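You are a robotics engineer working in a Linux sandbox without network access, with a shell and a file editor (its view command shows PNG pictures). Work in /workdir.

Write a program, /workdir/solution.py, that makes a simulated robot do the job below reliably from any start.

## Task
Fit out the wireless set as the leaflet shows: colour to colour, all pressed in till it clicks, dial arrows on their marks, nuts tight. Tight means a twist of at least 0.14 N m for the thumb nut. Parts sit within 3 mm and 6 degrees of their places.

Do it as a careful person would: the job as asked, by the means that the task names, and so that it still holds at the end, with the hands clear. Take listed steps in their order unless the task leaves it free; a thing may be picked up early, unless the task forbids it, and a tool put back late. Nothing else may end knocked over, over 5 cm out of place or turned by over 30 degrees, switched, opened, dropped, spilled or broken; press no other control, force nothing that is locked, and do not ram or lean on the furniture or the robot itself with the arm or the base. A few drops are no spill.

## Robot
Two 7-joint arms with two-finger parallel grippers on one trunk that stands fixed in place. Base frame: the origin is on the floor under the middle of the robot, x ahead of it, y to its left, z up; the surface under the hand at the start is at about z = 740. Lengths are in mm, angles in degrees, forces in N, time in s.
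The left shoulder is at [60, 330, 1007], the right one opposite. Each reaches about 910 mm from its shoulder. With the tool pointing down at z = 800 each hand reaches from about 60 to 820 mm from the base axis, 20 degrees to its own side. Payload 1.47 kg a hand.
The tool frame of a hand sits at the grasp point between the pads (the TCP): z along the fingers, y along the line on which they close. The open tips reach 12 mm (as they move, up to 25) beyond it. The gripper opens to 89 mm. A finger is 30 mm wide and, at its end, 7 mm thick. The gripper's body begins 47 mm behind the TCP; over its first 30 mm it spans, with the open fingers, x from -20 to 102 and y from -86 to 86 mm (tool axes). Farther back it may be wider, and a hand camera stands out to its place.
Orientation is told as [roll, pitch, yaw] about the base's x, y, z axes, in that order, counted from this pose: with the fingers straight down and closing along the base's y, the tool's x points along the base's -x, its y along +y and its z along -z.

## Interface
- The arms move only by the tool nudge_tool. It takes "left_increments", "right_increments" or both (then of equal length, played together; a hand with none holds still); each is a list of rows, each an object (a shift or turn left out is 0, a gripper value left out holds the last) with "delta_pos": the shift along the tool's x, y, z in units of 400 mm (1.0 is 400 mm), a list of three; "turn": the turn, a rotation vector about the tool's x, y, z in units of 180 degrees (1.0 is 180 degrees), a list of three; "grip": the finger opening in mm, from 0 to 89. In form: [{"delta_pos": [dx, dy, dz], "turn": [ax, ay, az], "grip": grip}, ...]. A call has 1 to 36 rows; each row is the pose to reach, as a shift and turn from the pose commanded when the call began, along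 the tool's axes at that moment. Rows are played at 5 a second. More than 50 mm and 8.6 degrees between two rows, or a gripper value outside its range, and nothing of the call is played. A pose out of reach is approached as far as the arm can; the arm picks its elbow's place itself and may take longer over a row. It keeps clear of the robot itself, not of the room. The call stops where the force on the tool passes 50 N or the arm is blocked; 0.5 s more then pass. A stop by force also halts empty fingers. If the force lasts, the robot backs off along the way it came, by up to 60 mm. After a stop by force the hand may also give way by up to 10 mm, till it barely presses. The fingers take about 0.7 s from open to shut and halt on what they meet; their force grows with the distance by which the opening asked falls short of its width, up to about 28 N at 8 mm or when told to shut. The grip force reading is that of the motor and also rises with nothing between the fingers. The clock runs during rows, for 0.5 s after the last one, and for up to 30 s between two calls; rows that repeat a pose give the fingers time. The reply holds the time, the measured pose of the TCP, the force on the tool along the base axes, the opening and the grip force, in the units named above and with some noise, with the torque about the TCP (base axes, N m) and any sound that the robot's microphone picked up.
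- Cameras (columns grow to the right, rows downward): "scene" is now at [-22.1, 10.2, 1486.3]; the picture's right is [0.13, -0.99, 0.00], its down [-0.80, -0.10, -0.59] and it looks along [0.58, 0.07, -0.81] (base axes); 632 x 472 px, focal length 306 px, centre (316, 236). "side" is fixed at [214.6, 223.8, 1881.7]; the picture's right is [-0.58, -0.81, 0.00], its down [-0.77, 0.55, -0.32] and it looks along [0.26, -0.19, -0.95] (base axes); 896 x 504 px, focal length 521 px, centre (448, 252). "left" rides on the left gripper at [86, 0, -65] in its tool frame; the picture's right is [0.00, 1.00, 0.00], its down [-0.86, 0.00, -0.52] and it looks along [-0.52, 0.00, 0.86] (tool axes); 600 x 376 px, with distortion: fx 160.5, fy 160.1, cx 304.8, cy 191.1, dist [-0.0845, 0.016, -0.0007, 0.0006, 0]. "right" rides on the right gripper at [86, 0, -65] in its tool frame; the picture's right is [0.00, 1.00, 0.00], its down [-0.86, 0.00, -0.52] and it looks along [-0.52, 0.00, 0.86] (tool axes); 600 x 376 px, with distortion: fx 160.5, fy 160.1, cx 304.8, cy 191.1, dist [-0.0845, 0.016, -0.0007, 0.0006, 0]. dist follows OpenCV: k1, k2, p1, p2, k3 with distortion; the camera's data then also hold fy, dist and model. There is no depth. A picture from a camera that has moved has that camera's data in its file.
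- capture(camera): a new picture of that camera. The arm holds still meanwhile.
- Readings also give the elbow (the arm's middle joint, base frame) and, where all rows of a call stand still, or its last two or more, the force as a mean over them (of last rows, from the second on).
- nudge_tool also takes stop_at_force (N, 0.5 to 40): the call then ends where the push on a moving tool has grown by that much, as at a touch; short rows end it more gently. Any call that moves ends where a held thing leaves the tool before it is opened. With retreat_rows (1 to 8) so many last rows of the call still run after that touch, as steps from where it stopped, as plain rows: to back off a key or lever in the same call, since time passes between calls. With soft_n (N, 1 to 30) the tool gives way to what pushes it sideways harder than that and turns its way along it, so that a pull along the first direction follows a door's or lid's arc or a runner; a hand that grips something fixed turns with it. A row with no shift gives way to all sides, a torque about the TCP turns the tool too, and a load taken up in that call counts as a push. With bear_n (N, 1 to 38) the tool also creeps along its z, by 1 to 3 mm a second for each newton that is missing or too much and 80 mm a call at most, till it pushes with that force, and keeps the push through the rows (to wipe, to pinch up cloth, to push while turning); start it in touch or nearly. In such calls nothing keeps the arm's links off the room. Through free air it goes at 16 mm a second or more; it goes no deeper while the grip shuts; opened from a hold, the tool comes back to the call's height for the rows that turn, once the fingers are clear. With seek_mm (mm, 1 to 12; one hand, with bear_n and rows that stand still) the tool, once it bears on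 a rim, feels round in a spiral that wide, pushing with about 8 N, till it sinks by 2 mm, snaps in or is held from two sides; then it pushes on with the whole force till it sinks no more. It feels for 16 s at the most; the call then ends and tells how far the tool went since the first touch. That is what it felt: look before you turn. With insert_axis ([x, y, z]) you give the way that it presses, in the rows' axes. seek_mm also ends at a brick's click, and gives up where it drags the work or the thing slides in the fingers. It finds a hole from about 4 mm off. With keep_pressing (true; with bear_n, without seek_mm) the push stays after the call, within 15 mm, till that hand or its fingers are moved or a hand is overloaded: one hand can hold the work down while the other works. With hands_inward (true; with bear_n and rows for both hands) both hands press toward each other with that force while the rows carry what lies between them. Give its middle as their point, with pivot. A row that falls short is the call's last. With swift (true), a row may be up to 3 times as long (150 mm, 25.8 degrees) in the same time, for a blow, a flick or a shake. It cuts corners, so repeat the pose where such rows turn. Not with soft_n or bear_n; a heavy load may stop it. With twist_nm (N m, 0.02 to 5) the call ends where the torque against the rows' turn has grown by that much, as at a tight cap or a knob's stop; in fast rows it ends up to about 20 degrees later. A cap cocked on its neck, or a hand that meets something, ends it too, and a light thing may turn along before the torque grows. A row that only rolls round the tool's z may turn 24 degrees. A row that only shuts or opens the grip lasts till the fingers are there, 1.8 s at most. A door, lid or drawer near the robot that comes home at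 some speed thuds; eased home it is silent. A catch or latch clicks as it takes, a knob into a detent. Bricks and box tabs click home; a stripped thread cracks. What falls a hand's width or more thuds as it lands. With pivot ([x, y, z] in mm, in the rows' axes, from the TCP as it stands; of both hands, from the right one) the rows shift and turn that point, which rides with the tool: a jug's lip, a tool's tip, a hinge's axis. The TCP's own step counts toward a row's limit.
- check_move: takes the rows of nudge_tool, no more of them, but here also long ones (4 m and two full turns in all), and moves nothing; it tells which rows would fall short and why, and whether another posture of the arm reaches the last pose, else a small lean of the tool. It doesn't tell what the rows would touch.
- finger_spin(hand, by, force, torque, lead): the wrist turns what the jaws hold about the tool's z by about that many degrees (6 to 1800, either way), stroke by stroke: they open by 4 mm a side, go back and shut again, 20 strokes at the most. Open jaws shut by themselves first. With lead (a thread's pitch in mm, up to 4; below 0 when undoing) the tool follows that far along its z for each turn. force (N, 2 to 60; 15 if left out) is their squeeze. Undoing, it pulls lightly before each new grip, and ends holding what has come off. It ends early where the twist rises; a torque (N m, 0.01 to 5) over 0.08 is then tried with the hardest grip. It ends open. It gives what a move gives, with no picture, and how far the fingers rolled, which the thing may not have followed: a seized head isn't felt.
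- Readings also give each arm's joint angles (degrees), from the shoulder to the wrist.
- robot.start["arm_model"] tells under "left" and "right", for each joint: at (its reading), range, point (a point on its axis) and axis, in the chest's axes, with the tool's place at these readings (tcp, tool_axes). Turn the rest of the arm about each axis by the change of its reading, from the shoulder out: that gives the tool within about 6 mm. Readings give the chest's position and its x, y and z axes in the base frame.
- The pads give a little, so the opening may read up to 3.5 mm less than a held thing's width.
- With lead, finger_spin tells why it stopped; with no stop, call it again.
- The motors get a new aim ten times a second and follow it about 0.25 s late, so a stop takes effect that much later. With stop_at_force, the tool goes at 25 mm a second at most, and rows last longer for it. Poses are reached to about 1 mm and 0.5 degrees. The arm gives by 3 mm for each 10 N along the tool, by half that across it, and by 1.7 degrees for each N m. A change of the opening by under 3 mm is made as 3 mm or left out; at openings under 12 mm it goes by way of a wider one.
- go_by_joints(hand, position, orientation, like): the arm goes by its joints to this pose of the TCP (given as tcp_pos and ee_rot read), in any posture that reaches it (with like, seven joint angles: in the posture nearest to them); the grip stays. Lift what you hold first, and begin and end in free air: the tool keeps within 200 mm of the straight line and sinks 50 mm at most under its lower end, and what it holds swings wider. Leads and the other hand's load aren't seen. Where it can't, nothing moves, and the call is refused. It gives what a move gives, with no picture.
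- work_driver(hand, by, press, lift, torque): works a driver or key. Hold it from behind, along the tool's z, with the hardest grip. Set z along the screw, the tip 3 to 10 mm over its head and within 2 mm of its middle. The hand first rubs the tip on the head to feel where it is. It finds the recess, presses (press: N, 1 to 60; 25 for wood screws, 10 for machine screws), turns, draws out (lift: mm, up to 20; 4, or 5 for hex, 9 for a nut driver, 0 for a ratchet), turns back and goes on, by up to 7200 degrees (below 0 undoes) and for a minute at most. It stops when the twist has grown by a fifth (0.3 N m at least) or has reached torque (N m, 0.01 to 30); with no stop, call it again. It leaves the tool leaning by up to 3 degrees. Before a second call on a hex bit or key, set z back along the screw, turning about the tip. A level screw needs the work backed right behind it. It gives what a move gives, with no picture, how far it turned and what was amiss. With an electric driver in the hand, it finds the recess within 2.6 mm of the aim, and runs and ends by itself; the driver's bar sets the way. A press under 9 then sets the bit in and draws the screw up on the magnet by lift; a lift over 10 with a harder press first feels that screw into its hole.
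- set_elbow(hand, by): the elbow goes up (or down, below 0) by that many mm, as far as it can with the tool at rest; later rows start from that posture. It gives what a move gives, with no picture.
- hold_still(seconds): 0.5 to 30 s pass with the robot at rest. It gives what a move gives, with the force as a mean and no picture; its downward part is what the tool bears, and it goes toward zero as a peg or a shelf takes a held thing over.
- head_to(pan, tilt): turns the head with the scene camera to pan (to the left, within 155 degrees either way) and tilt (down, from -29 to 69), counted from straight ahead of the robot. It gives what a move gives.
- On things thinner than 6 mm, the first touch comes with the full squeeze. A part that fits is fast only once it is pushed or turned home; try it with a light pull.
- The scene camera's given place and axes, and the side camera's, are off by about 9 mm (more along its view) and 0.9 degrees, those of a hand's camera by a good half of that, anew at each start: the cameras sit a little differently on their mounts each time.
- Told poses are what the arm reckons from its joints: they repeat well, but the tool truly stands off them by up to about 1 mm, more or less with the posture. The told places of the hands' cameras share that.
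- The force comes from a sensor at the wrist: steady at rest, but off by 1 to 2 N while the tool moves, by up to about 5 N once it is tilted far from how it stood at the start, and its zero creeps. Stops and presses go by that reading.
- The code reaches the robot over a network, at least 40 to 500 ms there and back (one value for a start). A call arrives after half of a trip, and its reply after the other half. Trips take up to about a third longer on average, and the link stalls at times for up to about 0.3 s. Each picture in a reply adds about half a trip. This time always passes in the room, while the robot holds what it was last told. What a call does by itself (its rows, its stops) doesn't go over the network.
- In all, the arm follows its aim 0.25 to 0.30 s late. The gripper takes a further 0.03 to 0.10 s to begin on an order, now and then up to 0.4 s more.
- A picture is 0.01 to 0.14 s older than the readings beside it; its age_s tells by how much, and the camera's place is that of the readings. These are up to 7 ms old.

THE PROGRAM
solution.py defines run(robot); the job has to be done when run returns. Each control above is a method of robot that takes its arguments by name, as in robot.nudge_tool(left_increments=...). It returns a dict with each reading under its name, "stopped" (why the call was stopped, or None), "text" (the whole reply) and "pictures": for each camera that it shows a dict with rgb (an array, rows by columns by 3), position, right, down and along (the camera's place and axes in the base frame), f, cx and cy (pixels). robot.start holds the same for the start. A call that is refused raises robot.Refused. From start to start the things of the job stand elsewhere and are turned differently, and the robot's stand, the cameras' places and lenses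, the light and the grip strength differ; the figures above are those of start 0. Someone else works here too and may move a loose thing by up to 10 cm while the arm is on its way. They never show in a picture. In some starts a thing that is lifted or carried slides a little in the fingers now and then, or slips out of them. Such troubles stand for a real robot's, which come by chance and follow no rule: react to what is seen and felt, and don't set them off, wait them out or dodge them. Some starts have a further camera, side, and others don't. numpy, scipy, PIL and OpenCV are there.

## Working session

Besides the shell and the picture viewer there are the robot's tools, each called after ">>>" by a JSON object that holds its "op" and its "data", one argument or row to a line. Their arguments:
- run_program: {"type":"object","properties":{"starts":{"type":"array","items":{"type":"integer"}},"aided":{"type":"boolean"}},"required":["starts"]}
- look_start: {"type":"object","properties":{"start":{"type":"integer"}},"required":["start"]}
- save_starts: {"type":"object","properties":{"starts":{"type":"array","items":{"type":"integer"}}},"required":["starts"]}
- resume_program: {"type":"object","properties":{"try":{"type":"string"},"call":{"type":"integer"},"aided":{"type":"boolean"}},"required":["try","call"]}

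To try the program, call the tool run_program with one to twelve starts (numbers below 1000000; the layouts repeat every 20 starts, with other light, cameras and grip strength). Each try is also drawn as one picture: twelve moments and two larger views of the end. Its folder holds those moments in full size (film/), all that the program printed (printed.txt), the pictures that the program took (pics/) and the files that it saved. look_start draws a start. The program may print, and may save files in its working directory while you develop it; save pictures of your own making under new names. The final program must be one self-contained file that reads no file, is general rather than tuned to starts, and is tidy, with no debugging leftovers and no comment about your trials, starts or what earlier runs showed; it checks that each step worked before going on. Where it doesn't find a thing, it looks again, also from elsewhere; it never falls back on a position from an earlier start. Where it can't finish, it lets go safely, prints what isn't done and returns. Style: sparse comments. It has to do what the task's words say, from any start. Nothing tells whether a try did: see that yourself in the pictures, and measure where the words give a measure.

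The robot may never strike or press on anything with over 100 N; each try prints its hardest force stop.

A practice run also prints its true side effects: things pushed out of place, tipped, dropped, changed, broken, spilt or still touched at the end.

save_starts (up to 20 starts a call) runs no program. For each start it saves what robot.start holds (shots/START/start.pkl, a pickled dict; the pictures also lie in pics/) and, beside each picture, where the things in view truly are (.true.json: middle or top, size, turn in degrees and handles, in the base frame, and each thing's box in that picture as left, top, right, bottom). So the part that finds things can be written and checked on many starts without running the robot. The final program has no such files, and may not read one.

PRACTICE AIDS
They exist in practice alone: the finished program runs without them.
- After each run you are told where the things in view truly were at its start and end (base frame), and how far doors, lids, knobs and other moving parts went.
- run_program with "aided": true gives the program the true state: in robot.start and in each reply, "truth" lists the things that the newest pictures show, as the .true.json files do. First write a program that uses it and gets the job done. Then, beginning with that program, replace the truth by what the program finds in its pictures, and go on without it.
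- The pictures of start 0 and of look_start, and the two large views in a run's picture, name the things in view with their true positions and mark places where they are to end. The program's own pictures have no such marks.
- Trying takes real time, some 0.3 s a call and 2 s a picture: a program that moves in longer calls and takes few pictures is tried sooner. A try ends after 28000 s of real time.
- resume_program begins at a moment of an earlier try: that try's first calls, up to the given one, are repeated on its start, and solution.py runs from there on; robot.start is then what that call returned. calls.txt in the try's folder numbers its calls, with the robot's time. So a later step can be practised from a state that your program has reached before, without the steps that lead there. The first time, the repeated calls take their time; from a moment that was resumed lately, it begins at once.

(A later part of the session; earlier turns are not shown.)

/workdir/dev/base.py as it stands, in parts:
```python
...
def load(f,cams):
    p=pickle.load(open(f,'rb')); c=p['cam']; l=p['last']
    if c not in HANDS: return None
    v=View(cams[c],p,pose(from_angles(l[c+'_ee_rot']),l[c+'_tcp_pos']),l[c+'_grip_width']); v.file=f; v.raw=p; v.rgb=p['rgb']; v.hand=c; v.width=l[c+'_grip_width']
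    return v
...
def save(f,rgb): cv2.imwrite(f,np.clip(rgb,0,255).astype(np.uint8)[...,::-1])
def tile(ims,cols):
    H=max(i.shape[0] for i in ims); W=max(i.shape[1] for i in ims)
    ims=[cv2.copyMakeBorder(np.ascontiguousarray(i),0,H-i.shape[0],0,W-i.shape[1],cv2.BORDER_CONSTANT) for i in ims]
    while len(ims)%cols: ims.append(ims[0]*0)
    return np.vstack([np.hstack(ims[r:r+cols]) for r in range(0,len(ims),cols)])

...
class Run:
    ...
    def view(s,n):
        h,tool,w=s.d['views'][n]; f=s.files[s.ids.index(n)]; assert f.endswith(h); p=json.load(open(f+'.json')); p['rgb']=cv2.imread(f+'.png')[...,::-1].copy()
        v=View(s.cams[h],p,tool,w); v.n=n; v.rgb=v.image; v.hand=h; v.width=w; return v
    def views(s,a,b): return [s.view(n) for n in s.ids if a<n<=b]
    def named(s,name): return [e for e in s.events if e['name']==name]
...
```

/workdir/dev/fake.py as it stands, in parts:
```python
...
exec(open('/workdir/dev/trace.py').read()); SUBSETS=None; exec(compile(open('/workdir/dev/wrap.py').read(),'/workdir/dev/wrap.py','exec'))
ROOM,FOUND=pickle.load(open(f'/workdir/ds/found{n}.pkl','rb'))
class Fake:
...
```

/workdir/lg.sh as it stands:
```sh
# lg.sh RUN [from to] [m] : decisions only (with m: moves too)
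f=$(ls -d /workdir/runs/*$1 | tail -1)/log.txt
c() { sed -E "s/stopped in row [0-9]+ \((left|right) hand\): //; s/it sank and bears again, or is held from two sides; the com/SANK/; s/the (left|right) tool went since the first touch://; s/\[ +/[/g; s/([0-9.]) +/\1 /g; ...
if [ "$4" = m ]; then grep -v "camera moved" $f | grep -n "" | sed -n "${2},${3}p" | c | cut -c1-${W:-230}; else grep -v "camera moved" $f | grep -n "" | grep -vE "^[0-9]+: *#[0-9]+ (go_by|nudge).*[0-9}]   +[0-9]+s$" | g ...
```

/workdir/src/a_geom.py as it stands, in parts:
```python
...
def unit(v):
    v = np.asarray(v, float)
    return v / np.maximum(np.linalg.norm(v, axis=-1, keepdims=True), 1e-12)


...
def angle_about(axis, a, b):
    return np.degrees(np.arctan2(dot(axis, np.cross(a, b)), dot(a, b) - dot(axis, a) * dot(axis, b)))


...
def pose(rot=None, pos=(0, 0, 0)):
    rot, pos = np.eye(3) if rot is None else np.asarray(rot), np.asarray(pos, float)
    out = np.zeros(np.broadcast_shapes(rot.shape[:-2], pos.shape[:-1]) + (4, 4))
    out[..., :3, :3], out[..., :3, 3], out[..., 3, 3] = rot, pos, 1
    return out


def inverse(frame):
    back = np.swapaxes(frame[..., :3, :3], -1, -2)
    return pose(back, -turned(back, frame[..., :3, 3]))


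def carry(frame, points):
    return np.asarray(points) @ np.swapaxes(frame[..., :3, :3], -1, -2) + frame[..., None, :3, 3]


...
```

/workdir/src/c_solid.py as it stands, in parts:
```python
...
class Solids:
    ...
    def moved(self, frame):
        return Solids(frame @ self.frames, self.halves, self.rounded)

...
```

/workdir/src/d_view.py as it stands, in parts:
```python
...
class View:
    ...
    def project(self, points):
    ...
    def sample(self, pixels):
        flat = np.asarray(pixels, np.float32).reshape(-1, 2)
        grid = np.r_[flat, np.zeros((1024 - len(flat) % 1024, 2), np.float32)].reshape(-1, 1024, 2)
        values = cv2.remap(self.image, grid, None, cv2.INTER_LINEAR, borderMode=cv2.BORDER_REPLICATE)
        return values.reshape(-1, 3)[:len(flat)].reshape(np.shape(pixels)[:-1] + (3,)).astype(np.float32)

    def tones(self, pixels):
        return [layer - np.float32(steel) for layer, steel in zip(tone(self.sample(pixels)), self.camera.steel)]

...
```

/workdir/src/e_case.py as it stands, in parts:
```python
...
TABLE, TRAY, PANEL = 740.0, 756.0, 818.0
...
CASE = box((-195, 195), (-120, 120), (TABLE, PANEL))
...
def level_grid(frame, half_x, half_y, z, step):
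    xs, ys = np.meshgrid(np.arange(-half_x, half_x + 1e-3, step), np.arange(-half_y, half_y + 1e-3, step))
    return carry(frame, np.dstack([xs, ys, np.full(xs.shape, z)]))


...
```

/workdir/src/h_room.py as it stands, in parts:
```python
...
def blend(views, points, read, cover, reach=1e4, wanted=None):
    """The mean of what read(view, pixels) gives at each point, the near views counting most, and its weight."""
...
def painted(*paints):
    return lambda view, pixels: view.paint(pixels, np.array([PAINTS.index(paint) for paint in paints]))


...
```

```bash
cd /workdir && W=200 bash lg.sh 204 106 131 m; W=200 bash lg.sh 204 247 268 m; python - <<'E'
import json,glob
f=glob.glob('/workdir/shots/4/*side.true.json') or glob.glob('/workdir/shots/4/**/*.true.json',recursive=True)
d=json.load(open(f[0]))
for t in (d if isinstance(d,list) else d['things']): print({k:v for k,v in t.items() if k in('name','size','centre','tilt')})
E
```

```text
106:  #118 nudge l t=184 [670.3 267.2 925.2] [-0. 15. 144.] F [0.3 0.5 -0.1] g 42.9 3s
107:  > study_hold left <silver valve [672.8 265.6 896.2] z[0 0 100] x-180 s=0.37 | T-off [-0.8 1.4 -1.2] yaw=-93.0 tilt=0> False
108:  < study_hold v119 left <silver valve [668.8 268.5 895.9] z[-1 0 100] x-180 s=0.37 | T-off [3.2 -1.5 -0.9] yaw=-93.0 tilt=0>
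109:  > follow_case v119
110:  < follow_case [594.9 130.7 0. ] z[0 0 100] x-90
111:  #120 nudge l t=186 [674.3 264.1 916.6] [0. 15. 145.] F [0.1 0.3 -0.5] g 42.9 2s
112:  #121 nudge l t=192 [674.6 263.3 898.3] [-0. 15. 144.] F [-0.9 0.6 1.6] g 42.9 {bear_n: 30, seek_mm: 3} SANKm [ [0.3, -1.3, -7.9]] 12s
113: < insert False left <silver valve [673.1 264.6 869. ] z[-1 0 100] x180 s=0.37 | T-off [1.9 -1.6 -1. ] yaw=-93.0 tilt=4>
114: > let_go left <silver valve [673.1 264.6 869. ] z[-1 0 100] x180 s=0.37 | T-off [1.9 -1.6 -1. ] yaw=-93.0 tilt=4>
115:  #122 nudge l t=193 [674.6 263.3 898.2] [-0. 15. 144.] F [0.2 0.8 0.2] g 57.6 2s
116:  #123 nudge l t=196 [664.5 270.6 945.8] [-0. 15. 144.] F [0.3 0.7 -0.1] g 57.6 3s
117: < let_go  left
118: > press_home <silver valve [673.1 264.6 869. ] z[-1 0 100] x180 s=0.37 | T-off [1.9 -1.6 -1. ] yaw=-93.0 tilt=4>
119:  #124 nudge l t=197 [664.5 270.7 946.3] [-0. 15. 144.] F [0.3 0.6 0.2] g 0.0 1s
120:  #125 go_by l t=199 [673.3 265.6 974.4] [0. 0. 135.] F [-0.1 0.7 -0.1] g 0.0 2s
121:  #126 nudge l t=200 [673.1 264.8 948.4] [0. 0. 135.] F [0.4 0.4 0.5] g 0.0 1s
122:  #127 nudge l t=206 [676.2 266.8 938.2] [-1. 1. 135.] F [-6.9 4.5 28.4] g 0.0 {saf: 38}   9s
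123:  #128 nudge l t=208 [670.5 262. 951.8] [1. -1. 135.] F [0.5 0.8 0.3] g 0.0 3s
124: < press_home False <silver valve [673.1 264.6 869. ] z[-1 0 100] x180 s=0.37 | T-off [0.9 -1.6 -0. ] yaw=-93.0 tilt=4>
125: > sits <silver valve [673.1 264.6 869. ] z[-1 0 100] x180 s=0.37 | T-off [0.9 -1.6 -0. ] yaw=-93.0 tilt=4> seat silver valve
126:  #129 nudge l t=210 [670.7 262.4 952. ] [1. -1. 135.] F [0.4 0.4 0.5] g 88.9 2s
127:  #130 go_by l t=211 [678.2 257.1 950.8] [0. 8. 120.] F [0.4 0.5 0.1] g 88.9 1s
128:  #131 go_by l t=212 [677.2 256.3 900.6] [0. 8. 120.] F [1.6 0. 0. ] g 88.9 1s
129:  #133 go_by l t=215 [655.7 256.8 1006.4] [0. -9. 30.] F [0.6 0.6 0. ] g 88.9 2s
130:  #134 go_by l t=216 [655.7 256.4 895.8] [0. -9. 30.] F [0.1 0. 0.2] g 88.9 1s
131: < sits True <silver valve [672.4 266.1 868.8] z[-1 -1 100] x-180 s=0.36 | T-off [1.6 -3.1 0.2] yaw=-93.0 tilt=4>
247:  > follow_case v210
248:  < follow_case [595.3 130.8 0. ] z[0 0 100] x-90
249:  #216 nudge l t=343 [674.5 177.9 913.5] [0. -2. -123.] F [0.6 0.3 0.4] g 42.9 2s
250:  #217 nudge l t=347 [675.8 178.9 897.3] [-0. -2. -122.] F [1.2 0.7 1.1] g 42.9 {bear_n: 30, seek_mm: 3} SANKm [ [0.8, -0.4, -5.8]] 6s
251: < insert False left <blue valve [674.6 177.4 870.4] z[0 0 100] x-180 s=0.55 >
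252: > let_go left <blue valve [674.6 177.4 870.4] z[0 0 100] x-180 s=0.55 >
253:  #218 nudge l t=348 [676.8 179.2 897.3] [-0. -2. -122.] F [0.7 0.4 0.7] g 57.6 1s
254:  #219 nudge l t=350 [677.4 180.4 945.5] [-0. -2. -122.] F [0.8 0.5 0.2] g 57.6 2s
255: < let_go  left
256: > press_home <blue valve [674.6 177.4 870.4] z[0 0 100] x-180 s=0.55 >
257:  #220 nudge l t=352 [677.6 180.4 946.4] [-0. -2. -122.] F [0.8 0.3 0.5] g 0.0 1s
258:  #221 go_by l t=353 [675.1 177.5 975.5] [0. 0. -135.] F [0.6 1. 0.7] g 0.0 1s
259:  #222 nudge l t=354 [674.2 177. 948.9] [0. 0. -135.] F [0.9 0.7 0.5] g 0.0 1s
260:  #223 nudge l t=360 [678. 173.8 939.5] [1. 1. -135.] F [-1.7 -1.5 26.6] g 0.0 {saf: 38}   8s
261:  #224 nudge l t=362 [672.2 181.1 952.8] [-1. -1. -135.] F [0.8 0. 0.4] g 0.0 3s
262: < press_home False
263: > sits <blue valve [674.6 177.4 870.4] z[0 0 100] x-180 s=0.55 > seat blue valve
264:  #225 nudge l t=364 [672.1 181. 953.3] [-1. -1. -135.] F [0.8 0.3 0.6] g 88.9 2s
265:  #226 go_by l t=365 [669.7 169. 923. ] [0. -7. -120.] F [1. 0. 0.1] g 88.9 1s
266:  #228 go_by l t=366 [670.3 169. 971.9] [-0. -7. -120.] F [0.9 0.7 0.6] g 88.9 1s
267:  #229 go_by l t=369 [665. 180.8 922.2] [0. -24. -30.] F [0.7 0.2 0.2] g 88.9 2s
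268: < sits True <blue valve [673. 176.5 866. ] z[0 0 100] x-180 s=0.38 >
{'name': 'wireless case', 'centre': [595.0, 130.0, 792.0], 'size': [390.0, 240.0, 104.0], 'tilt': 0}
{'name': 'copper link', 'centre': [443.0, -199.0, 766.0], 'size': [90.0, 16.0, 5.0], 'tilt': 0}
{'name': 'thumb nut', 'centre': [543.0, 612.0, 747.0], 'size': [21.0, 22.0, 15.0], 'tilt': 0}
{'name': 'thumb nut', 'centre': [486.0, 602.0, 747.0], 'size': [21.0, 22.0, 15.0], 'tilt': 0}
{'name': 'resistor cartridge', 'centre': [508.0, -252.0, 766.0], 'size': [56.0, 12.0, 12.0], 'tilt': 4}
{'name': 'small knob', 'centre': [457.0, -51.0, 751.0], 'size': [24.0, 24.0, 23.0], 'tilt': 180}
{'name': 'small knob', 'centre': [675.0, -120.0, 767.0], 'size': [24.0, 24.0, 23.0], 'tilt': 0}
{'name': 'tuning dial', 'centre': [568.0, -123.0, 767.0], 'size': [62.0, 62.0, 23.0], 'tilt': 0}
{'name': 'tuning dial', 'centre': [589.0, -242.0, 767.0], 'size': [62.0, 62.0, 23.0], 'tilt': 0}
{'name': 'red plug', 'centre': [434.0, 308.0, 747.0], 'size': [14.0, 14.0, 38.0], 'tilt': 89}
{'name': 'yellow plug', 'centre': [396.0, 339.0, 747.0], 'size': [14.0, 14.0, 38.0], 'tilt': 89}
{'name': 'blue plug', 'centre': [392.0, 298.0, 747.0], 'size': [14.0, 14.0, 38.0], 'tilt': 89}
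{'name': 'green coil', 'centre': [683.0, -191.0, 792.0], 'size': [19.0, 72.0, 96.0], 'tilt': 0}
{'name': 'red coil', 'centre': [685.0, -253.0, 788.0], 'size': [19.0, 64.0, 88.0], 'tilt': 0}
{'name': 'cream coil', 'centre': [697.0, -361.0, 749.0], 'size': [19.0, 56.0, 81.0], 'tilt': 90}
{'name': 'silver valve', 'centre': [656.0, 606.0, 759.0], 'size': [44.0, 44.0, 93.0], 'tilt': 83}
```

```bash
cd /workdir && W=200 bash lg.sh 211 | head -60
```

```text
1:BEGIN 5 11:33:12 /workdir/runs/009_start211
40:> advance seat orange valve
41: > inspect <orange valve [638.4 658.6 761.8] z[96 25 15] x31 s=0.55 >
49:  < size_up True <orange valve [638.6 658.4 760.9] z[97 20 16] x30 s=0.44 >
52: < route move 7.5 [grip left w44 [-8.1 -1.7 27.9] z[94 20 -26] x12] -> [460.8 720.6 788. ] z[0 0 100] x18 REST
59: < close_on 
62: > lay_down left <orange valve [638.6 658.7 818. ] z[97 21 16] x31 s=0.44 > arr(24, 4, 4)
67:  < study_hold v89 left <orange valve [460.6 722. 807.6] z[-1 2 100] x108 s=0.44 >
69:  #91 nudge l t=137 [466.3 712.3 817.8] [-1. 77. -61.] F [0. 0.1 0.2] g 43.7 {saf: 3} the force on the tool changed by as much as was asked; the c  2s
74: < lay_down  left
76:> advance seat orange valve
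77: > inspect <orange valve [460.8 720.6 788. ] z[0 0 100] x108 s=0.44 >
88:  < size_up True <orange valve [461.6 721. 788. ] z[0 0 100] x108 s=0.48 >
90:  < best_spin [[461.6 721. 788. ] z[0 0 100] x-150 0.63]
93: < route move 1.7 [grip left w44 [2.7 -1.3 36.7] z[-23 11 -97] x155] -> [723.6 45.5 867. ] z[0 0 100] x-180 SEAT
100: < close_on 
114:  < study_hold v117 left <orange valve [724.3 45.7 900.4] z[-4 2 100] x-180 s=0.48 >
116:  < follow_case [644.5 179.8 0. ] z[0 0 100] x-90
118:  #126 nudge l t=194 [723.9 44.5 899.4] [0. 12. 152.] F [-1.8 0.2 0.8] g 42.8 {bear_n: 30, seek_mm: 3} SANKm [ [1.6, -1.4, -12.6], heard: snap] 9s
119: < insert True left <orange valve [725.2 43.6 866.7] z[1 0 100] x178 s=0.48 >
130: < sits True <orange valve [724.1 45. 867.4] z[3 -1 100] x-180 s=0.41 >
132:> advance seat silver valve
133: > inspect <silver valve [560.3 676.3 759.1] z[-61 -78 13] x-131 s=0.51 | T-off [2.7 1.7 -0.1] yaw=-6.0 tilt=83>
142:  < size_up True <silver valve [559.9 674.6 760.1] z[-60 -79 13] x-131 s=0.48 | T-off [3.1 3.4 -1.1] yaw=-6.0 tilt=83>
145: < route move 4.9 [grip left w44 [-5.5 -0. 27.5] z[50 0 -87] x-180] -> [640.8 690.6 788. ] z[0 0 100] x60 REST
152: < close_on  <silver valve [559.9 674.6 760.1] z[-60 -79 13] x-131 s=0.48 | T-off [3.1 3.4 -1.1] yaw=-7.0 tilt=83>
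155: > lay_down left <silver valve [559.9 673.9 817.3] z[-60 -79 13] x-132 s=0.48 | T-off [3.1 4.1 -1.3] yaw=-7.0 tilt=83> arr(24, 4, 4)
160:  < study_hold v157 left <silver valve [640.5 690.7 803. ] z[1 0 100] x-1 s=0.48 | T-off [1.5 0.3 -5. ] yaw=169.0 tilt=1>
162:  #159 nudge l t=248 [635.4 691. 819. ] [-0. -31. 0.] F [0. -0.1 0.4] g 42.8 {saf: 3} the force on the tool changed by as much as was asked; the c  2s
167: < lay_down  left
169:> advance seat silver valve
170: > inspect <silver valve [640.8 690.6 788. ] z[0 0 100] x-0 s=0.48 | T-off [2.2 0.4 -2. ] yaw=169.0 tilt=0>
178:  < size_up True <silver valve [642.2 690.7 788. ] z[0 0 100] x-119 s=0.39 | T-off [0.8 0.3 -2. ] yaw=169.0 tilt=0>
180:  < best_spin [[642.2 690.7 788. ] z[0 0 100] x77 0.35]
183: < route move 2.3 [grip left w44 [2. 2.1 29. ] z[-18 -19 -97] x46] -> [723.3 135.5 867. ] z[0 0 100] x-180 SEAT
191: < close_on  <silver valve [642.2 690.7 788. ] z[0 0 100] x77 s=0.39 | T-off [-0.2 0.3 -2. ] yaw=169.0 tilt=0>
200:  < study_hold v184 left <silver valve [725.8 138.9 898.3] z[0 0 100] x-180 s=0.39 | T-off [-2.8 -2.9 -3.3] yaw=-80.0 tilt=1>
202:  < follow_case [644.5 179.6 0. ] z[0 0 100] x-90
204:  #186 nudge l t=306 [716.5 128.4 911.7] [-1. -16. 47.] F [2.4 0.9 8. ] g 43.1 {bear_n: 30, seek_mm: 3}  [ [-1.5, -1.5, -1.2]] 31s
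207:  < study_hold v188 left <silver valve [719.3 134.4 889.3] z[2 0 100] x179 s=0.39 | T-off [-4.3 -3.4 -3.3] yaw=-80.0 tilt=5>
209:  < follow_case [644.5 179.5 0. ] z[0 0 100] x-90
211:  #190 nudge l t=322 [715.2 121.5 911.6] [-1. -16. 47.] F [2.2 -2. 7.5] g 42.8 {bear_n: 30, seek_mm: 4}  [ [-3.2, -7.9, -0.3]] 22s
214:  < study_hold v192 left <silver valve [719.5 136.9 887. ] z[2 -1 100] x-179 s=0.39 | T-off [-4.5 -3.9 -2. ] yaw=-78.0 tilt=6>
216:  < follow_case [644.5 179.6 0. ] z[0 0 100] x-90
218:  #194 nudge l t=342 [718.7 135.6 909.1] [-0. -15. 48.] F [-1.1 -0.1 7.7] g 42.8 {bear_n: 30, seek_mm: 5}  [ [-0.1, 5.0, -1.9]] 33s
220: ! insert TROUBLE the silver valve did not go in
221:! advance TROUBLE the silver valve did not go in
223: > lay_down left <silver valve [722. 135.7 887.5] z[1 0 100] x-180 s=0.39 | T-off [-6. -6.7 -0.5] yaw=-77.0 tilt=14> arr(144, 4, 4)
228:  < study_hold v199 left <silver valve [522.5 715. 802.2] z[-6 22 97] x-121 s=0.39 | T-off [0.5 -3. 0.8] yaw=-18.0 tilt=14>
230:  #201 nudge l t=352 [522.8 714.6 813.5] [-0. -28. 106.] F [0.2 0. 0.3] g 42.8 {saf: 3} the force on the tool changed by as much as was asked; the c  3s
235: < lay_down  left
237:> advance seat silver valve
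238: > inspect <silver valve [749.3 635.6 763.6] z[-58 78 -24] x-62 s=0.37 | T-off [-226.3 82.4 22.4] yaw=-19.0 tilt=0>
247:  < size_up True <silver valve [749.8 636.3 765.7] z[-56 80 -21] x-63 s=0.50 | T-off [-226.8 81.7 20.3] yaw=-19.0 tilt=0>
250: < route move 7.7 [grip left w44 [-14.4 4.3 22. ] z[92 -28 -26] x-17] -> [655.8 690.6 788. ] z[0 0 100] x47 REST
257: < close_on 
260: > lay_down left <silver valve [749.2 638. 821.9] z[-56 80 -21] x-64 s=0.50 | T-off [-226.2 80. -35.9] yaw=-19.0 tilt=0> arr(24, 4, 4)
261: ! lay_down TROUBLE out of reach
262:! advance TROUBLE out of reach
264: > lay_down left <silver valve [749.2 638. 821.9] z[-56 80 -21] x-64 s=0.50 | T-off [-226.2 80. -35.9] yaw=-19.0 tilt=0> arr(144, 4, 4)
```

```bash
cd /workdir && cat > dev/t43.py <<'E'
exec(open('/workdir/dev/base.py').read())
def zoom(v,c,R,size=330,g=.7):
    s=size/2/R; d=unit(c-v.eye); r=unit(np.cross(d,Z)); u=np.cross(r,d)
    xs,ys=np.meshgrid((np.arange(size)-size/2)/s,(size/2-np.arange(size))/s)
    im=cv2.remap(v.rgb,v.project(c+xs[...,None]*r+ys[...,None]*u).astype(np.float32),None,cv2.INTER_CUBIC); return (255*(im/255.)**g).astype(np.uint8)
ims=[]
for name in ('204','211'):
    R=Run(name)
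    for e in R.named('sits'):
        f=e['after'][0][2]
        for v in R.views(e['n0'],e['n1']): ims.append(zoom(v,f[:3,3]-20*Z,50))
save('/tmp/a.png',tile(ims,4))
E
cat >> dev/base.py <<'E'
def zoom(v,c,R,size=330,g=.7,label=''):
    s=size/2/R; d=unit(c-v.eye); r=unit(np.cross(d,Z)); u=np.cross(r,d)
    xs,ys=np.meshgrid((np.arange(size)-size/2)/s,(size/2-np.arange(size))/s)
    im=cv2.remap(v.rgb,v.project(c+xs[...,None]*r+ys[...,None]*u).astype(np.float32),None,cv2.INTER_CUBIC); im=(255*(im/255.)**g).astype(np.uint8)
    if label: cv2.putText(im,label,(2,11),0,.38,(255,0,255),1)
    return im
E
python dev/t43.py; W=200 bash lg.sh 211 264 | head -30
```

```text
264: > lay_down left <silver valve [749.2 638. 821.9] z[-56 80 -21] x-64 s=0.50 | T-off [-226.2 80. -35.9] yaw=-19.0 tilt=0> arr(144, 4, 4)
268:  < study_hold v224 left <silver valve [656. 690.9 775.1] z[0 99 11] x89 s=0.50 | T-off [-133. 27.1 10.9] yaw=-19.0 tilt=0>
270:  #226 nudge l t=388 [651.9 710.7 778.3] [16. -6. -94.] F [0.1 -0.5 -0.3] g 43.1 {saf: 3} the force on the tool changed by as much as was asked; the c  2s
275: < lay_down  left
277:> advance seat silver valve
278: > inspect <silver valve [655.8 690.6 759.1] z[0 99 13] x90 s=0.50 | T-off [-132.8 27.4 26.9] yaw=-19.0 tilt=0>
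286:  < size_up True <silver valve [645.2 688.7 759.1] z[-5 99 13] x93 s=0.42 | T-off [-122.2 29.3 26.9] yaw=-19.0 tilt=0>
289: < route move 6.6 [grip left w44 [-14.5 3.9 22. ] z[93 -25 -26] x-15] -> [655.8 690.6 788. ] z[0 0 100] x45 REST
298: < close_on 
301: > lay_down left <silver valve [644.8 686.5 816.3] z[-5 99 13] x94 s=0.42 | T-off [-121.8 31.5 -30.3] yaw=-19.0 tilt=0> arr(24, 4, 4)
302: ! lay_down TROUBLE out of reach
303:! advance TROUBLE out of reach
305: > lay_down left <silver valve [644.8 686.5 816.3] z[-5 99 13] x94 s=0.42 | T-off [-121.8 31.5 -30.3] yaw=-19.0 tilt=0> arr(144, 4, 4)
309:  < study_hold v250 left <silver valve [655.9 694.9 773.8] z[0 99 12] x90 s=0.42 | T-off [-132.9 23.1 12.2] yaw=-19.0 tilt=0>
311:  #252 nudge l t=426 [651.6 706.6 777. ] [15. -6. -94.] F [-0.2 -0.4 0.8] g 43.7 {saf: 3} the force on the tool changed by as much as was asked; the c  3s
316: < lay_down  left
318:> advance seat silver valve
319: > inspect <silver valve [520.8 720.6 788. ] z[0 0 100] x-120 s=0.39 | T-off [2.2 -2.6 -2. ] yaw=-19.0 tilt=0>
331:  < size_up True <silver valve [522.7 718.5 788. ] z[0 0 100] x-120 s=0.37 | T-off [0.3 -0.5 -2. ] yaw=-19.0 tilt=0>
333:  < best_spin [[522.7 718.5 788. ] z[0 0 100] x-108 0.72]
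336: < route move 1.2 [grip left w44 [2.8 -0.7 29. ] z[-25 7 -97] x165] -> [723.3 135.5 867. ] z[0 0 100] x-180 SEAT
343: < close_on  <silver valve [522.7 718.5 788. ] z[0 0 100] x-108 s=0.37 | T-off [-0.7 -0.5 -2. ] yaw=-19.0 tilt=0>
351:  < study_hold v279 left <silver valve [721.2 135.8 900.7] z[-3 1 100] x-180 s=0.37 | T-off [0.8 0.2 -5.7] yaw=-91.0 tilt=0>
353:  < follow_case [644.8 179.9 0. ] z[0 0 100] x-90
355:  #281 nudge l t=471 [724.3 134.5 893.1] [-1. 14. 165.] F [-1.2 0.3 -1.4] g 42.8 {bear_n: 30, seek_mm: 3} SANKm [ [1.0, -0.7, -12.6], heard: snap] 7s
356: < insert True left <silver valve [725. 134.6 868.9] z[-2 0 100] x-180 s=0.37 | T-off [-0. 0.4 -3.9] yaw=-91.0 tilt=3>
366: < sits False <silver valve [722.9 135.7 871.8] z[2 2 100] x-180 s=0.37 | T-off [2.1 -0.7 -6.8] yaw=-91.0 tilt=3>
369:END 11:44:43 rss 561 t 484.1
```

View /tmp/a.png

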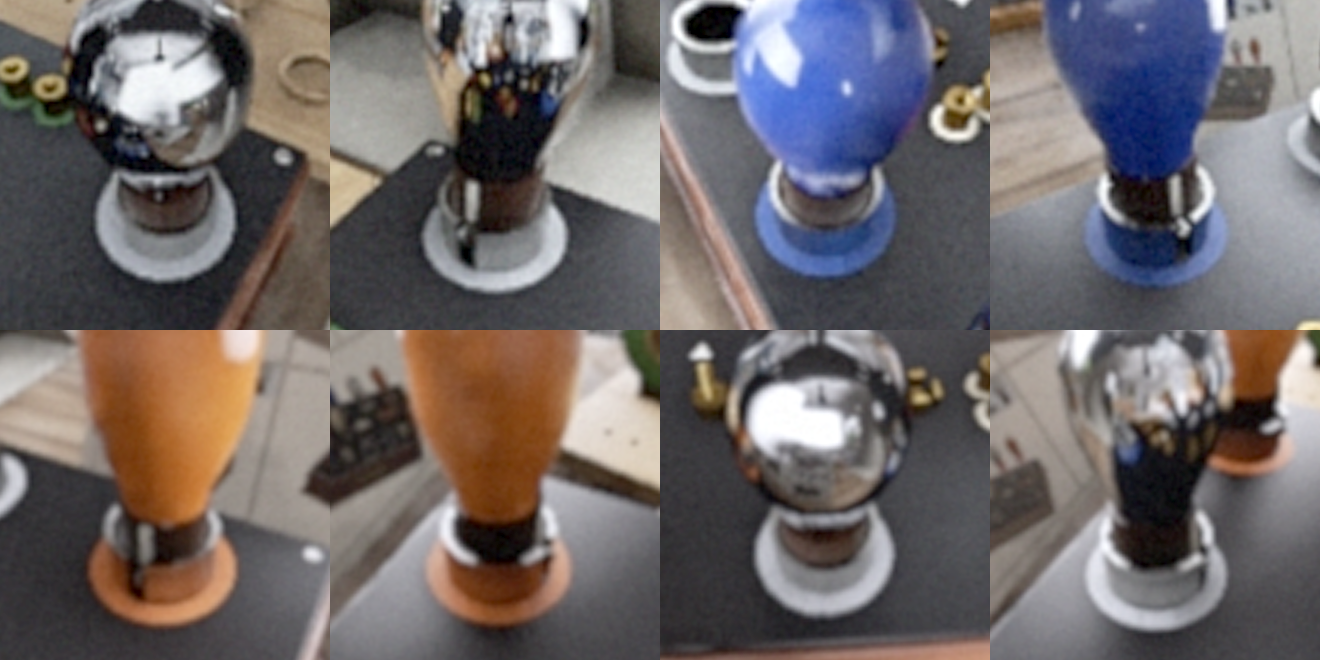

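```bash
cd /workdir && W=200 bash lg.sh 215 | cut -c1-200 | sed -n 1,75p
```

```text
1:BEGIN 7 11:33:12 /workdir/runs/009_start215
39:> advance seat knob
40: > inspect <knob [547.3 -271.3 751.4] z[0 0 -100] x-180 s=0.75 | T-off [-1.3 -0.7 -0.4] yaw=78.0 tilt=180>
48:  < size_up True <knob [547.1 -271.4 751.4] z[0 0 -100] x-180 s=0.71 | T-off [-1.1 -0.6 -0.4] yaw=78.0 tilt=180>
51: < route move 6.7 [grip right w24 [1. -1.6 -27.6] z[-26 42 87] x122, grip left w24 [-1.6 -1. 18.8] z[42 26 -87] x-148] -> [519.9 225.7 832.5] z[0 0 100] x-92 SEAT
58: < close_on  <knob [547.1 -271.4 751.4] z[0 0 -100] x-180 s=0.71 | T-off [-1.1 -0.6 0.6] yaw=77.0 tilt=180>
61: > hand_over right <knob [546.7 -271.8 808.4] z[0 0 -100] x-180 s=0.71 | T-off [-0.7 -0.2 0.6] yaw=77.0 tilt=179> grip left w24 [-1.6 -1. 18.8] z[42 26 -87] x-148
63:  < study_hold v86
67:  < study_hold v89 right <knob [435.2 39.9 954.7] z[-28 89 35] x-129 s=0.71 | T-off [-0.2 -1.9 -0.7] yaw=11.0 tilt=69>
73:  < close_on 
79: < hand_over  right
90:  < study_hold v101 left <knob [520.5 223.4 857.4] z[0 -3 100] x-107 s=0.71 | T-off [-0.5 0.6 -0.4] yaw=-3.0 tilt=1>
92:  < follow_case [595. 180.9 0. ] z[0 0 100] x-90
94:  #109 nudge l t=190 [518.5 229. 852.1] [2. -32. -76.] F [-0.9 0.1 2.9] g 23.9 {bear_n: 30, seek_mm: 3} SANKm [ [-0.4, -0.1, 0.1]] 18s
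95: < insert False left <knob [520.5 224.2 833.5] z[-3 0 100] x-107 s=0.71 | T-off [-0.5 1.8 -0.5] yaw=-3.0 tilt=2>
104:  #115 nudge l t=203 [521.6 224.1 867.3] [-0. -0. -120.] F [-1.2 0.7 4.5] g 0.0 {saf: 38} the force on the tool changed by as much as was asked; the  [heard: snap] 8s
106: < press_home True <knob [520.5 224.2 833.5] z[-3 0 100] x-107 s=0.71 | T-off [-0.5 0.8 -1.5] yaw=-2.0 tilt=0>
111: < sits True <knob [519.9 225.8 831.7] z[0 -1 100] x-90 s=0.81 | T-off [0.1 -0.8 0.3] yaw=-2.0 tilt=0>
113:> advance seat knob
114: > inspect <knob [343. -314.7 752. ] z[99 13 0] x-82 s=0.40 | T-off [348. 239.7 15. ] yaw=44.0 tilt=0>
123:  < size_up False
124:  > seek_near <knob None s=0.40 > [343. -314.7 752. ]
131:  < seek_near 
132: ! inspect TROUBLE the knob was not where it had been seen
133:! advance TROUBLE the knob was not where it had been seen
136:> advance seat knob
152:  #176 nudge l t=283 [324.6 345. 888.7] [-0. 29. -180.] F [-0.1 -0.2 0.4] g 88.9 [left hand out of reach, approached as far as the arm can: row 3 (row 3: joint 2, 4 at its end (1 is at the sho] 3s
156: > inspect <knob [396.4 787.5 751.9] z[99 -14 0] x82 s=0.46 | T-off [123.6 -562.5 80.1] yaw=-2.0 tilt=0>
165:  < size_up False <knob [396.4 787.5 751.9] z[99 -14 0] x82 s=0.33 | T-off [123.6 -562.5 80.1] yaw=-2.0 tilt=0>
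166:  > seek_near <knob None s=0.33 > [396.4 787.5 751.9]
173:  < seek_near 
174: ! inspect TROUBLE the knob was not where it had been seen
175:! advance TROUBLE the knob was not where it had been seen
178:> advance seat knob
197: > inspect <knob [691.7 -73.4 767.3] z[0 0 100] x-88 s=0.40 | T-off [-0.7 -1.6 -0.3] yaw=44.0 tilt=0>
207:  < size_up False <knob [691.7 -73.4 767.3] z[0 0 100] x-88 s=0.34 | T-off [-0.7 -1.6 -0.3] yaw=44.0 tilt=0>
208:  > seek_near <knob None s=0.34 > [691.7 -73.4 767.3]
217:  < seek_near 
218: ! inspect TROUBLE the knob was not where it had been seen
219:! advance TROUBLE the knob was not where it had been seen
222:> advance seat knob
241: > inspect <knob [388.7 -336.4 751.6] z[100 3 0] x-88 s=0.40 | T-off [302.3 261.4 15.4] yaw=44.0 tilt=0>
249:  < size_up False <knob [388.7 -336.4 751.6] z[100 3 0] x-88 s=0.36 | T-off [302.3 261.4 15.4] yaw=44.0 tilt=0>
250:  > seek_near <knob None s=0.36 > [388.7 -336.4 751.6]
259:  < seek_near 
260: ! inspect TROUBLE the knob was not where it had been seen
261:! advance TROUBLE the knob was not where it had been seen
264:> advance seat knob
280:  #349 nudge l t=501 [324.5 344.7 888.8] [0. 29. -180.] F [-0.2 -0.6 0.6] g 88.9 [left hand out of reach, approached as far as the arm can: row 3 (row 3: joint 2, 4 at its end (1 is at the sho] 3s
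304: > inspect <knob [342.4 64.2 753.2] z[24 13 96] x0 s=0.45 | T-off [177.6 160.8 78.8] yaw=-2.0 tilt=0>
310:  < size_up False <knob [342.4 64.2 753.2] z[24 13 96] x0 s=0.22 | T-off [177.6 160.8 78.8] yaw=-2.0 tilt=0>
311:  > seek_near <knob None s=0.22 > [342.4 64.2 753.2]
318:  < seek_near  <knob [503.6 193.9 840.7] z[-40 -83 38] x-135 s=0.43 | T-off [16.4 31.1 -8.7] yaw=-2.0 tilt=0>
319: ! inspect TROUBLE the knob was not where it had been seen
320:! advance TROUBLE the knob was not where it had been seen
323:> advance seat knob
324: > inspect <knob [503.6 193.9 840.7] z[-40 -83 38] x-135 s=0.43 | T-off [16.4 31.1 -8.7] yaw=-2.0 tilt=0>
332:  < size_up False <knob [503.6 193.9 840.7] z[-40 -83 38] x-135 s=0.18 | T-off [16.4 31.1 -8.7] yaw=-2.0 tilt=0>
333:  > seek_near <knob None s=0.18 > [503.6 193.9 840.7]
341:  < seek_near  <knob [343.4 137.8 752. ] z[100 2 0] x-89 s=0.45 | T-off [176.6 87.2 80. ] yaw=-2.0 tilt=0>
342: ! inspect TROUBLE the knob was not where it had been seen
343:! advance TROUBLE the knob was not where it had been seen
347:END 11:46:05 rss 562 t 603.5
```

View /workdir/start0/pics/000_side.png

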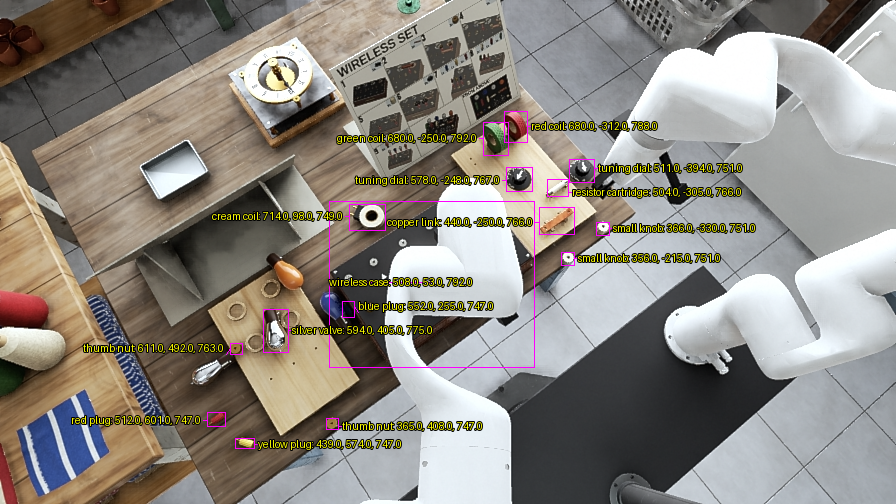

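```bash
cd /workdir && cat > dev/t44.py <<'E'
exec(open('/workdir/dev/base.py').read())
R=Run('215'); ims=[]
for e in R.named('inspect')[1:6]:
    f=e['args'][0][2]; V=R.views(e['n0'],e['n1'])[:3]
    for v in V: ims.append(zoom(v,f[:3,3],40,220,1.0))
    print(f[:3,3],[np.round(np.array(v.tones(v.project(f[None,:3,3]+8*Z))).ravel(),2) for v in V])
print({h:np.round(c.steel,2) for h,c in R.cams.items()})
save('/tmp/a.png',tile(ims,6))
E
python dev/t44.py
```

```text
[ 343.04 -314.73  751.99] [array([-0.25, -0.02,  0.06], dtype=float32), array([ 0.08,  0.04, -0.01], dtype=float32), array([-0.24,  0.01,  0.01], dtype=float32)]
[396.44 787.54 751.92] [array([ 0.32, -0.  ,  0.03], dtype=float32), array([-0.59,  0.02,  0.02], dtype=float32), array([-0.59,  0.16, -0.13], dtype=float32)]
[691.72 -73.39 767.3 ] [array([-0.2 ,  0.05, -0.12], dtype=float32), array([-0.39,  0.05, -0.14], dtype=float32), array([ 0.  ,  0.03, -0.09], dtype=float32)]
[ 388.68 -336.39  751.62] [array([-0.02, -0.01,  0.06], dtype=float32), array([-0.15, -0.02,  0.05], dtype=float32), array([-0.09,  0.01,  0.02], dtype=float32)]
[342.43  64.2  753.19] [array([-1.13, -0.01,  0.08], dtype=float32), array([-0.88,  0.13, -0.1 ], dtype=float32), array([-0.32,  0.12, -0.08], dtype=float32)]
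{'left': array([ 5.08,  0.05, -0.04], dtype=float32), 'right': array([ 5.18, -0.03,  0.  ], dtype=float32)}
```

View /tmp/a.png

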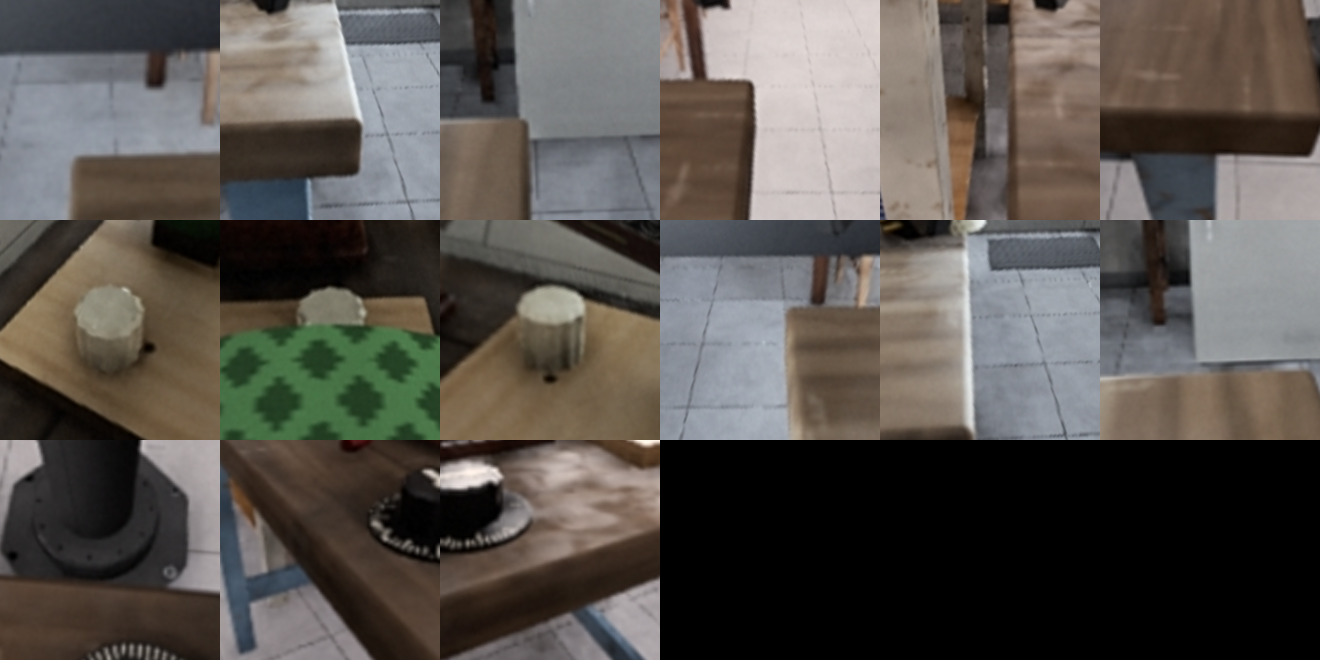

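```bash
cd /workdir
cat dev/t42.py; cat > dev/t45.py <<'E'
exec(open('/workdir/dev/base.py').read())
ims=[]
for name in ('208','215','216'):
    R=Run(name); V=[R.view(n) for n in R.ids[:4]]; case=R.room.case
    g=level_grid(pose(pos=case[:3,3]),400,800,TRAY,4)
    rgb,w=blend(V,g,lambda v,p:v.sample(p)[:,0],CASE.moved(case))
    pine,w=blend(V,g,painted('pine'),CASE.moved(case))
    ims+= [rgb[::-1].swapaxes(0,1)[::-1],(pine[::-1].swapaxes(0,1)[::-1]*np.ones(3)*255)]
    print(name,case[:3,3],[ (np.round(carry(inverse(case),[t[:3,3]])[0]),round(angle_about(Z,case[:3,0],t[:3,0]))) for t in R.room.trays],R.room.near,R.room.right,R.room.left)
save('/tmp/a.png',cv2.resize(tile([i.astype(np.uint8) for i in ims],2),None,fx=1.5,fy=1.5))
for n in range(20):
    room,_=pickle.load(open(f'/workdir/ds/found{n}.pkl','rb')) if 0 else (None,None)
E
python dev/t45.py; cat all27.sh all35.sh; cat dev/t27.py
```

```text
exec(open('dev/base.py').read())
for name in sys.argv[1:]:
    R=Run(name); r=R.room
    print(name,[(t[:3,3].round().tolist(),round(np.degrees(np.arctan2(t[1,0],t[0,0])))) for t in r.trays],round(r.near),round(r.far),round(r.right),round(r.left))
    if len(sys.argv)==2:
        V=R.views(0,9); save('v/a.png',tile([v.rgb for v in V]+[v.rgb for v in R.views(30,70)[1::2][3:11]],3))
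208 [573.11  51.39   0.  ] [(array([-309.,   -5.,  756.]), 89), (array([ 704., -595.,  756.]), 103)] -444.7111445291504 -796.9282763738144 487.07172362618564
215 [595.05 180.96   0.  ] [(array([-330.,  -30.,  756.]), 90), (array([320., -25., 756.]), 88)] 350.1111823342436 -329.1567443047141 780.843255695286
216 [594.94  80.29   0.  ] [(array([-330.,  -30.,  756.]), 90), (array([345., -12., 756.]), 92)] 350.41629894985124 -430.6963281728333 679.3036718271667
export OMP_NUM_THREADS=1
(python dev/t27.py 0 1 2 3 4 5 6 7 8 9 > /tmp/a.txt 2>&1 & python dev/t27.py 10 11 12 13 14 15 16 17 18 19 > /tmp/b.txt 2>&1; wait; cat /tmp/a.txt /tmp/b.txt | tr -d "'")
export OMP_NUM_THREADS=1
(python dev/t35.py 0 1 2 3 4 5 6 7 8 9 > /tmp/a.txt 2>&1 & python dev/t35.py 10 11 12 13 14 15 16 17 18 19 > /tmp/b.txt 2>&1; wait; cat /tmp/a.txt /tmp/b.txt | tr -d "'")
exec(open('dev/base.py').read())
ORDER=['link','nut','nut','cartridge','knob','knob','dial','dial','red plug','yellow plug','blue plug','green coil','red coil','cream coil','silver valve','blue valve','silver valve','orange valve']
for n in map(int,sys.argv[1:]):
    V,F,T=dataset(n,('over','cal','low')); t0=time.time(); low=[v for v in V if 'low' in v.file]
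    if os.path.exists(f'ds/R{n}.pkl'): room=pickle.load(open(f'ds/R{n}.pkl','rb'))
    else:
        room=Room(F,find_trays(V[:4],F)); room.measure(V[:4]+low); pickle.dump(room,open(f'ds/R{n}.pkl','wb'))
    room.measure_back(V[:4]+low,Solids()); t1=time.time(); parts=[Part(KINDS[k]) for k in ORDER]
    find_parts(parts,[],low,room,np.array([room.near-10,room.right-10,0]),np.array([room.far+110,room.left+10,TRAY+1])); t2=time.time()
    room.measure_back(V[:4]+low,union(p.solids for p in parts))
    pickle.dump((room,[(p.kind.name,p.frame,p.score) for p in parts]),open(f'ds/found{n}.pkl','wb'))
    fits=pickle.load(open(f'ds/fit{n}.pkl','rb')); out=[f'-{p.kind.name}' for p in parts if p.frame is None]
    for k,f,t in fits:
        c=[p for p in parts if p.kind.name==k and p.frame is not None]
        if not c: continue
        p=min(c,key=lambda p:np.linalg.norm(p.frame[:3,3]-f[:3,3])); e=np.linalg.norm(p.frame[:3,3]-f[:3,3]); tilt=angle_between(p.frame[:3,2],Z)
        a=angle_between(p.frame[:3,2],f[:3,2]); a=min(a,180-a) if k in('link','cartridge') else a
        if e>2 or a>6: out.append(f'{k} e{e:.0f} a{a:.0f} t{tilt:.0f}/{t["tilt"]} s{p.score:.2f}')
    print(n,'%.0f %.0f'%(t1-t0,t2-t1),out,'low',[(p.kind.name,round(float(p.score),2)) for p in parts if 0<p.score<p.kind.sure*.9],flush=True)
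```

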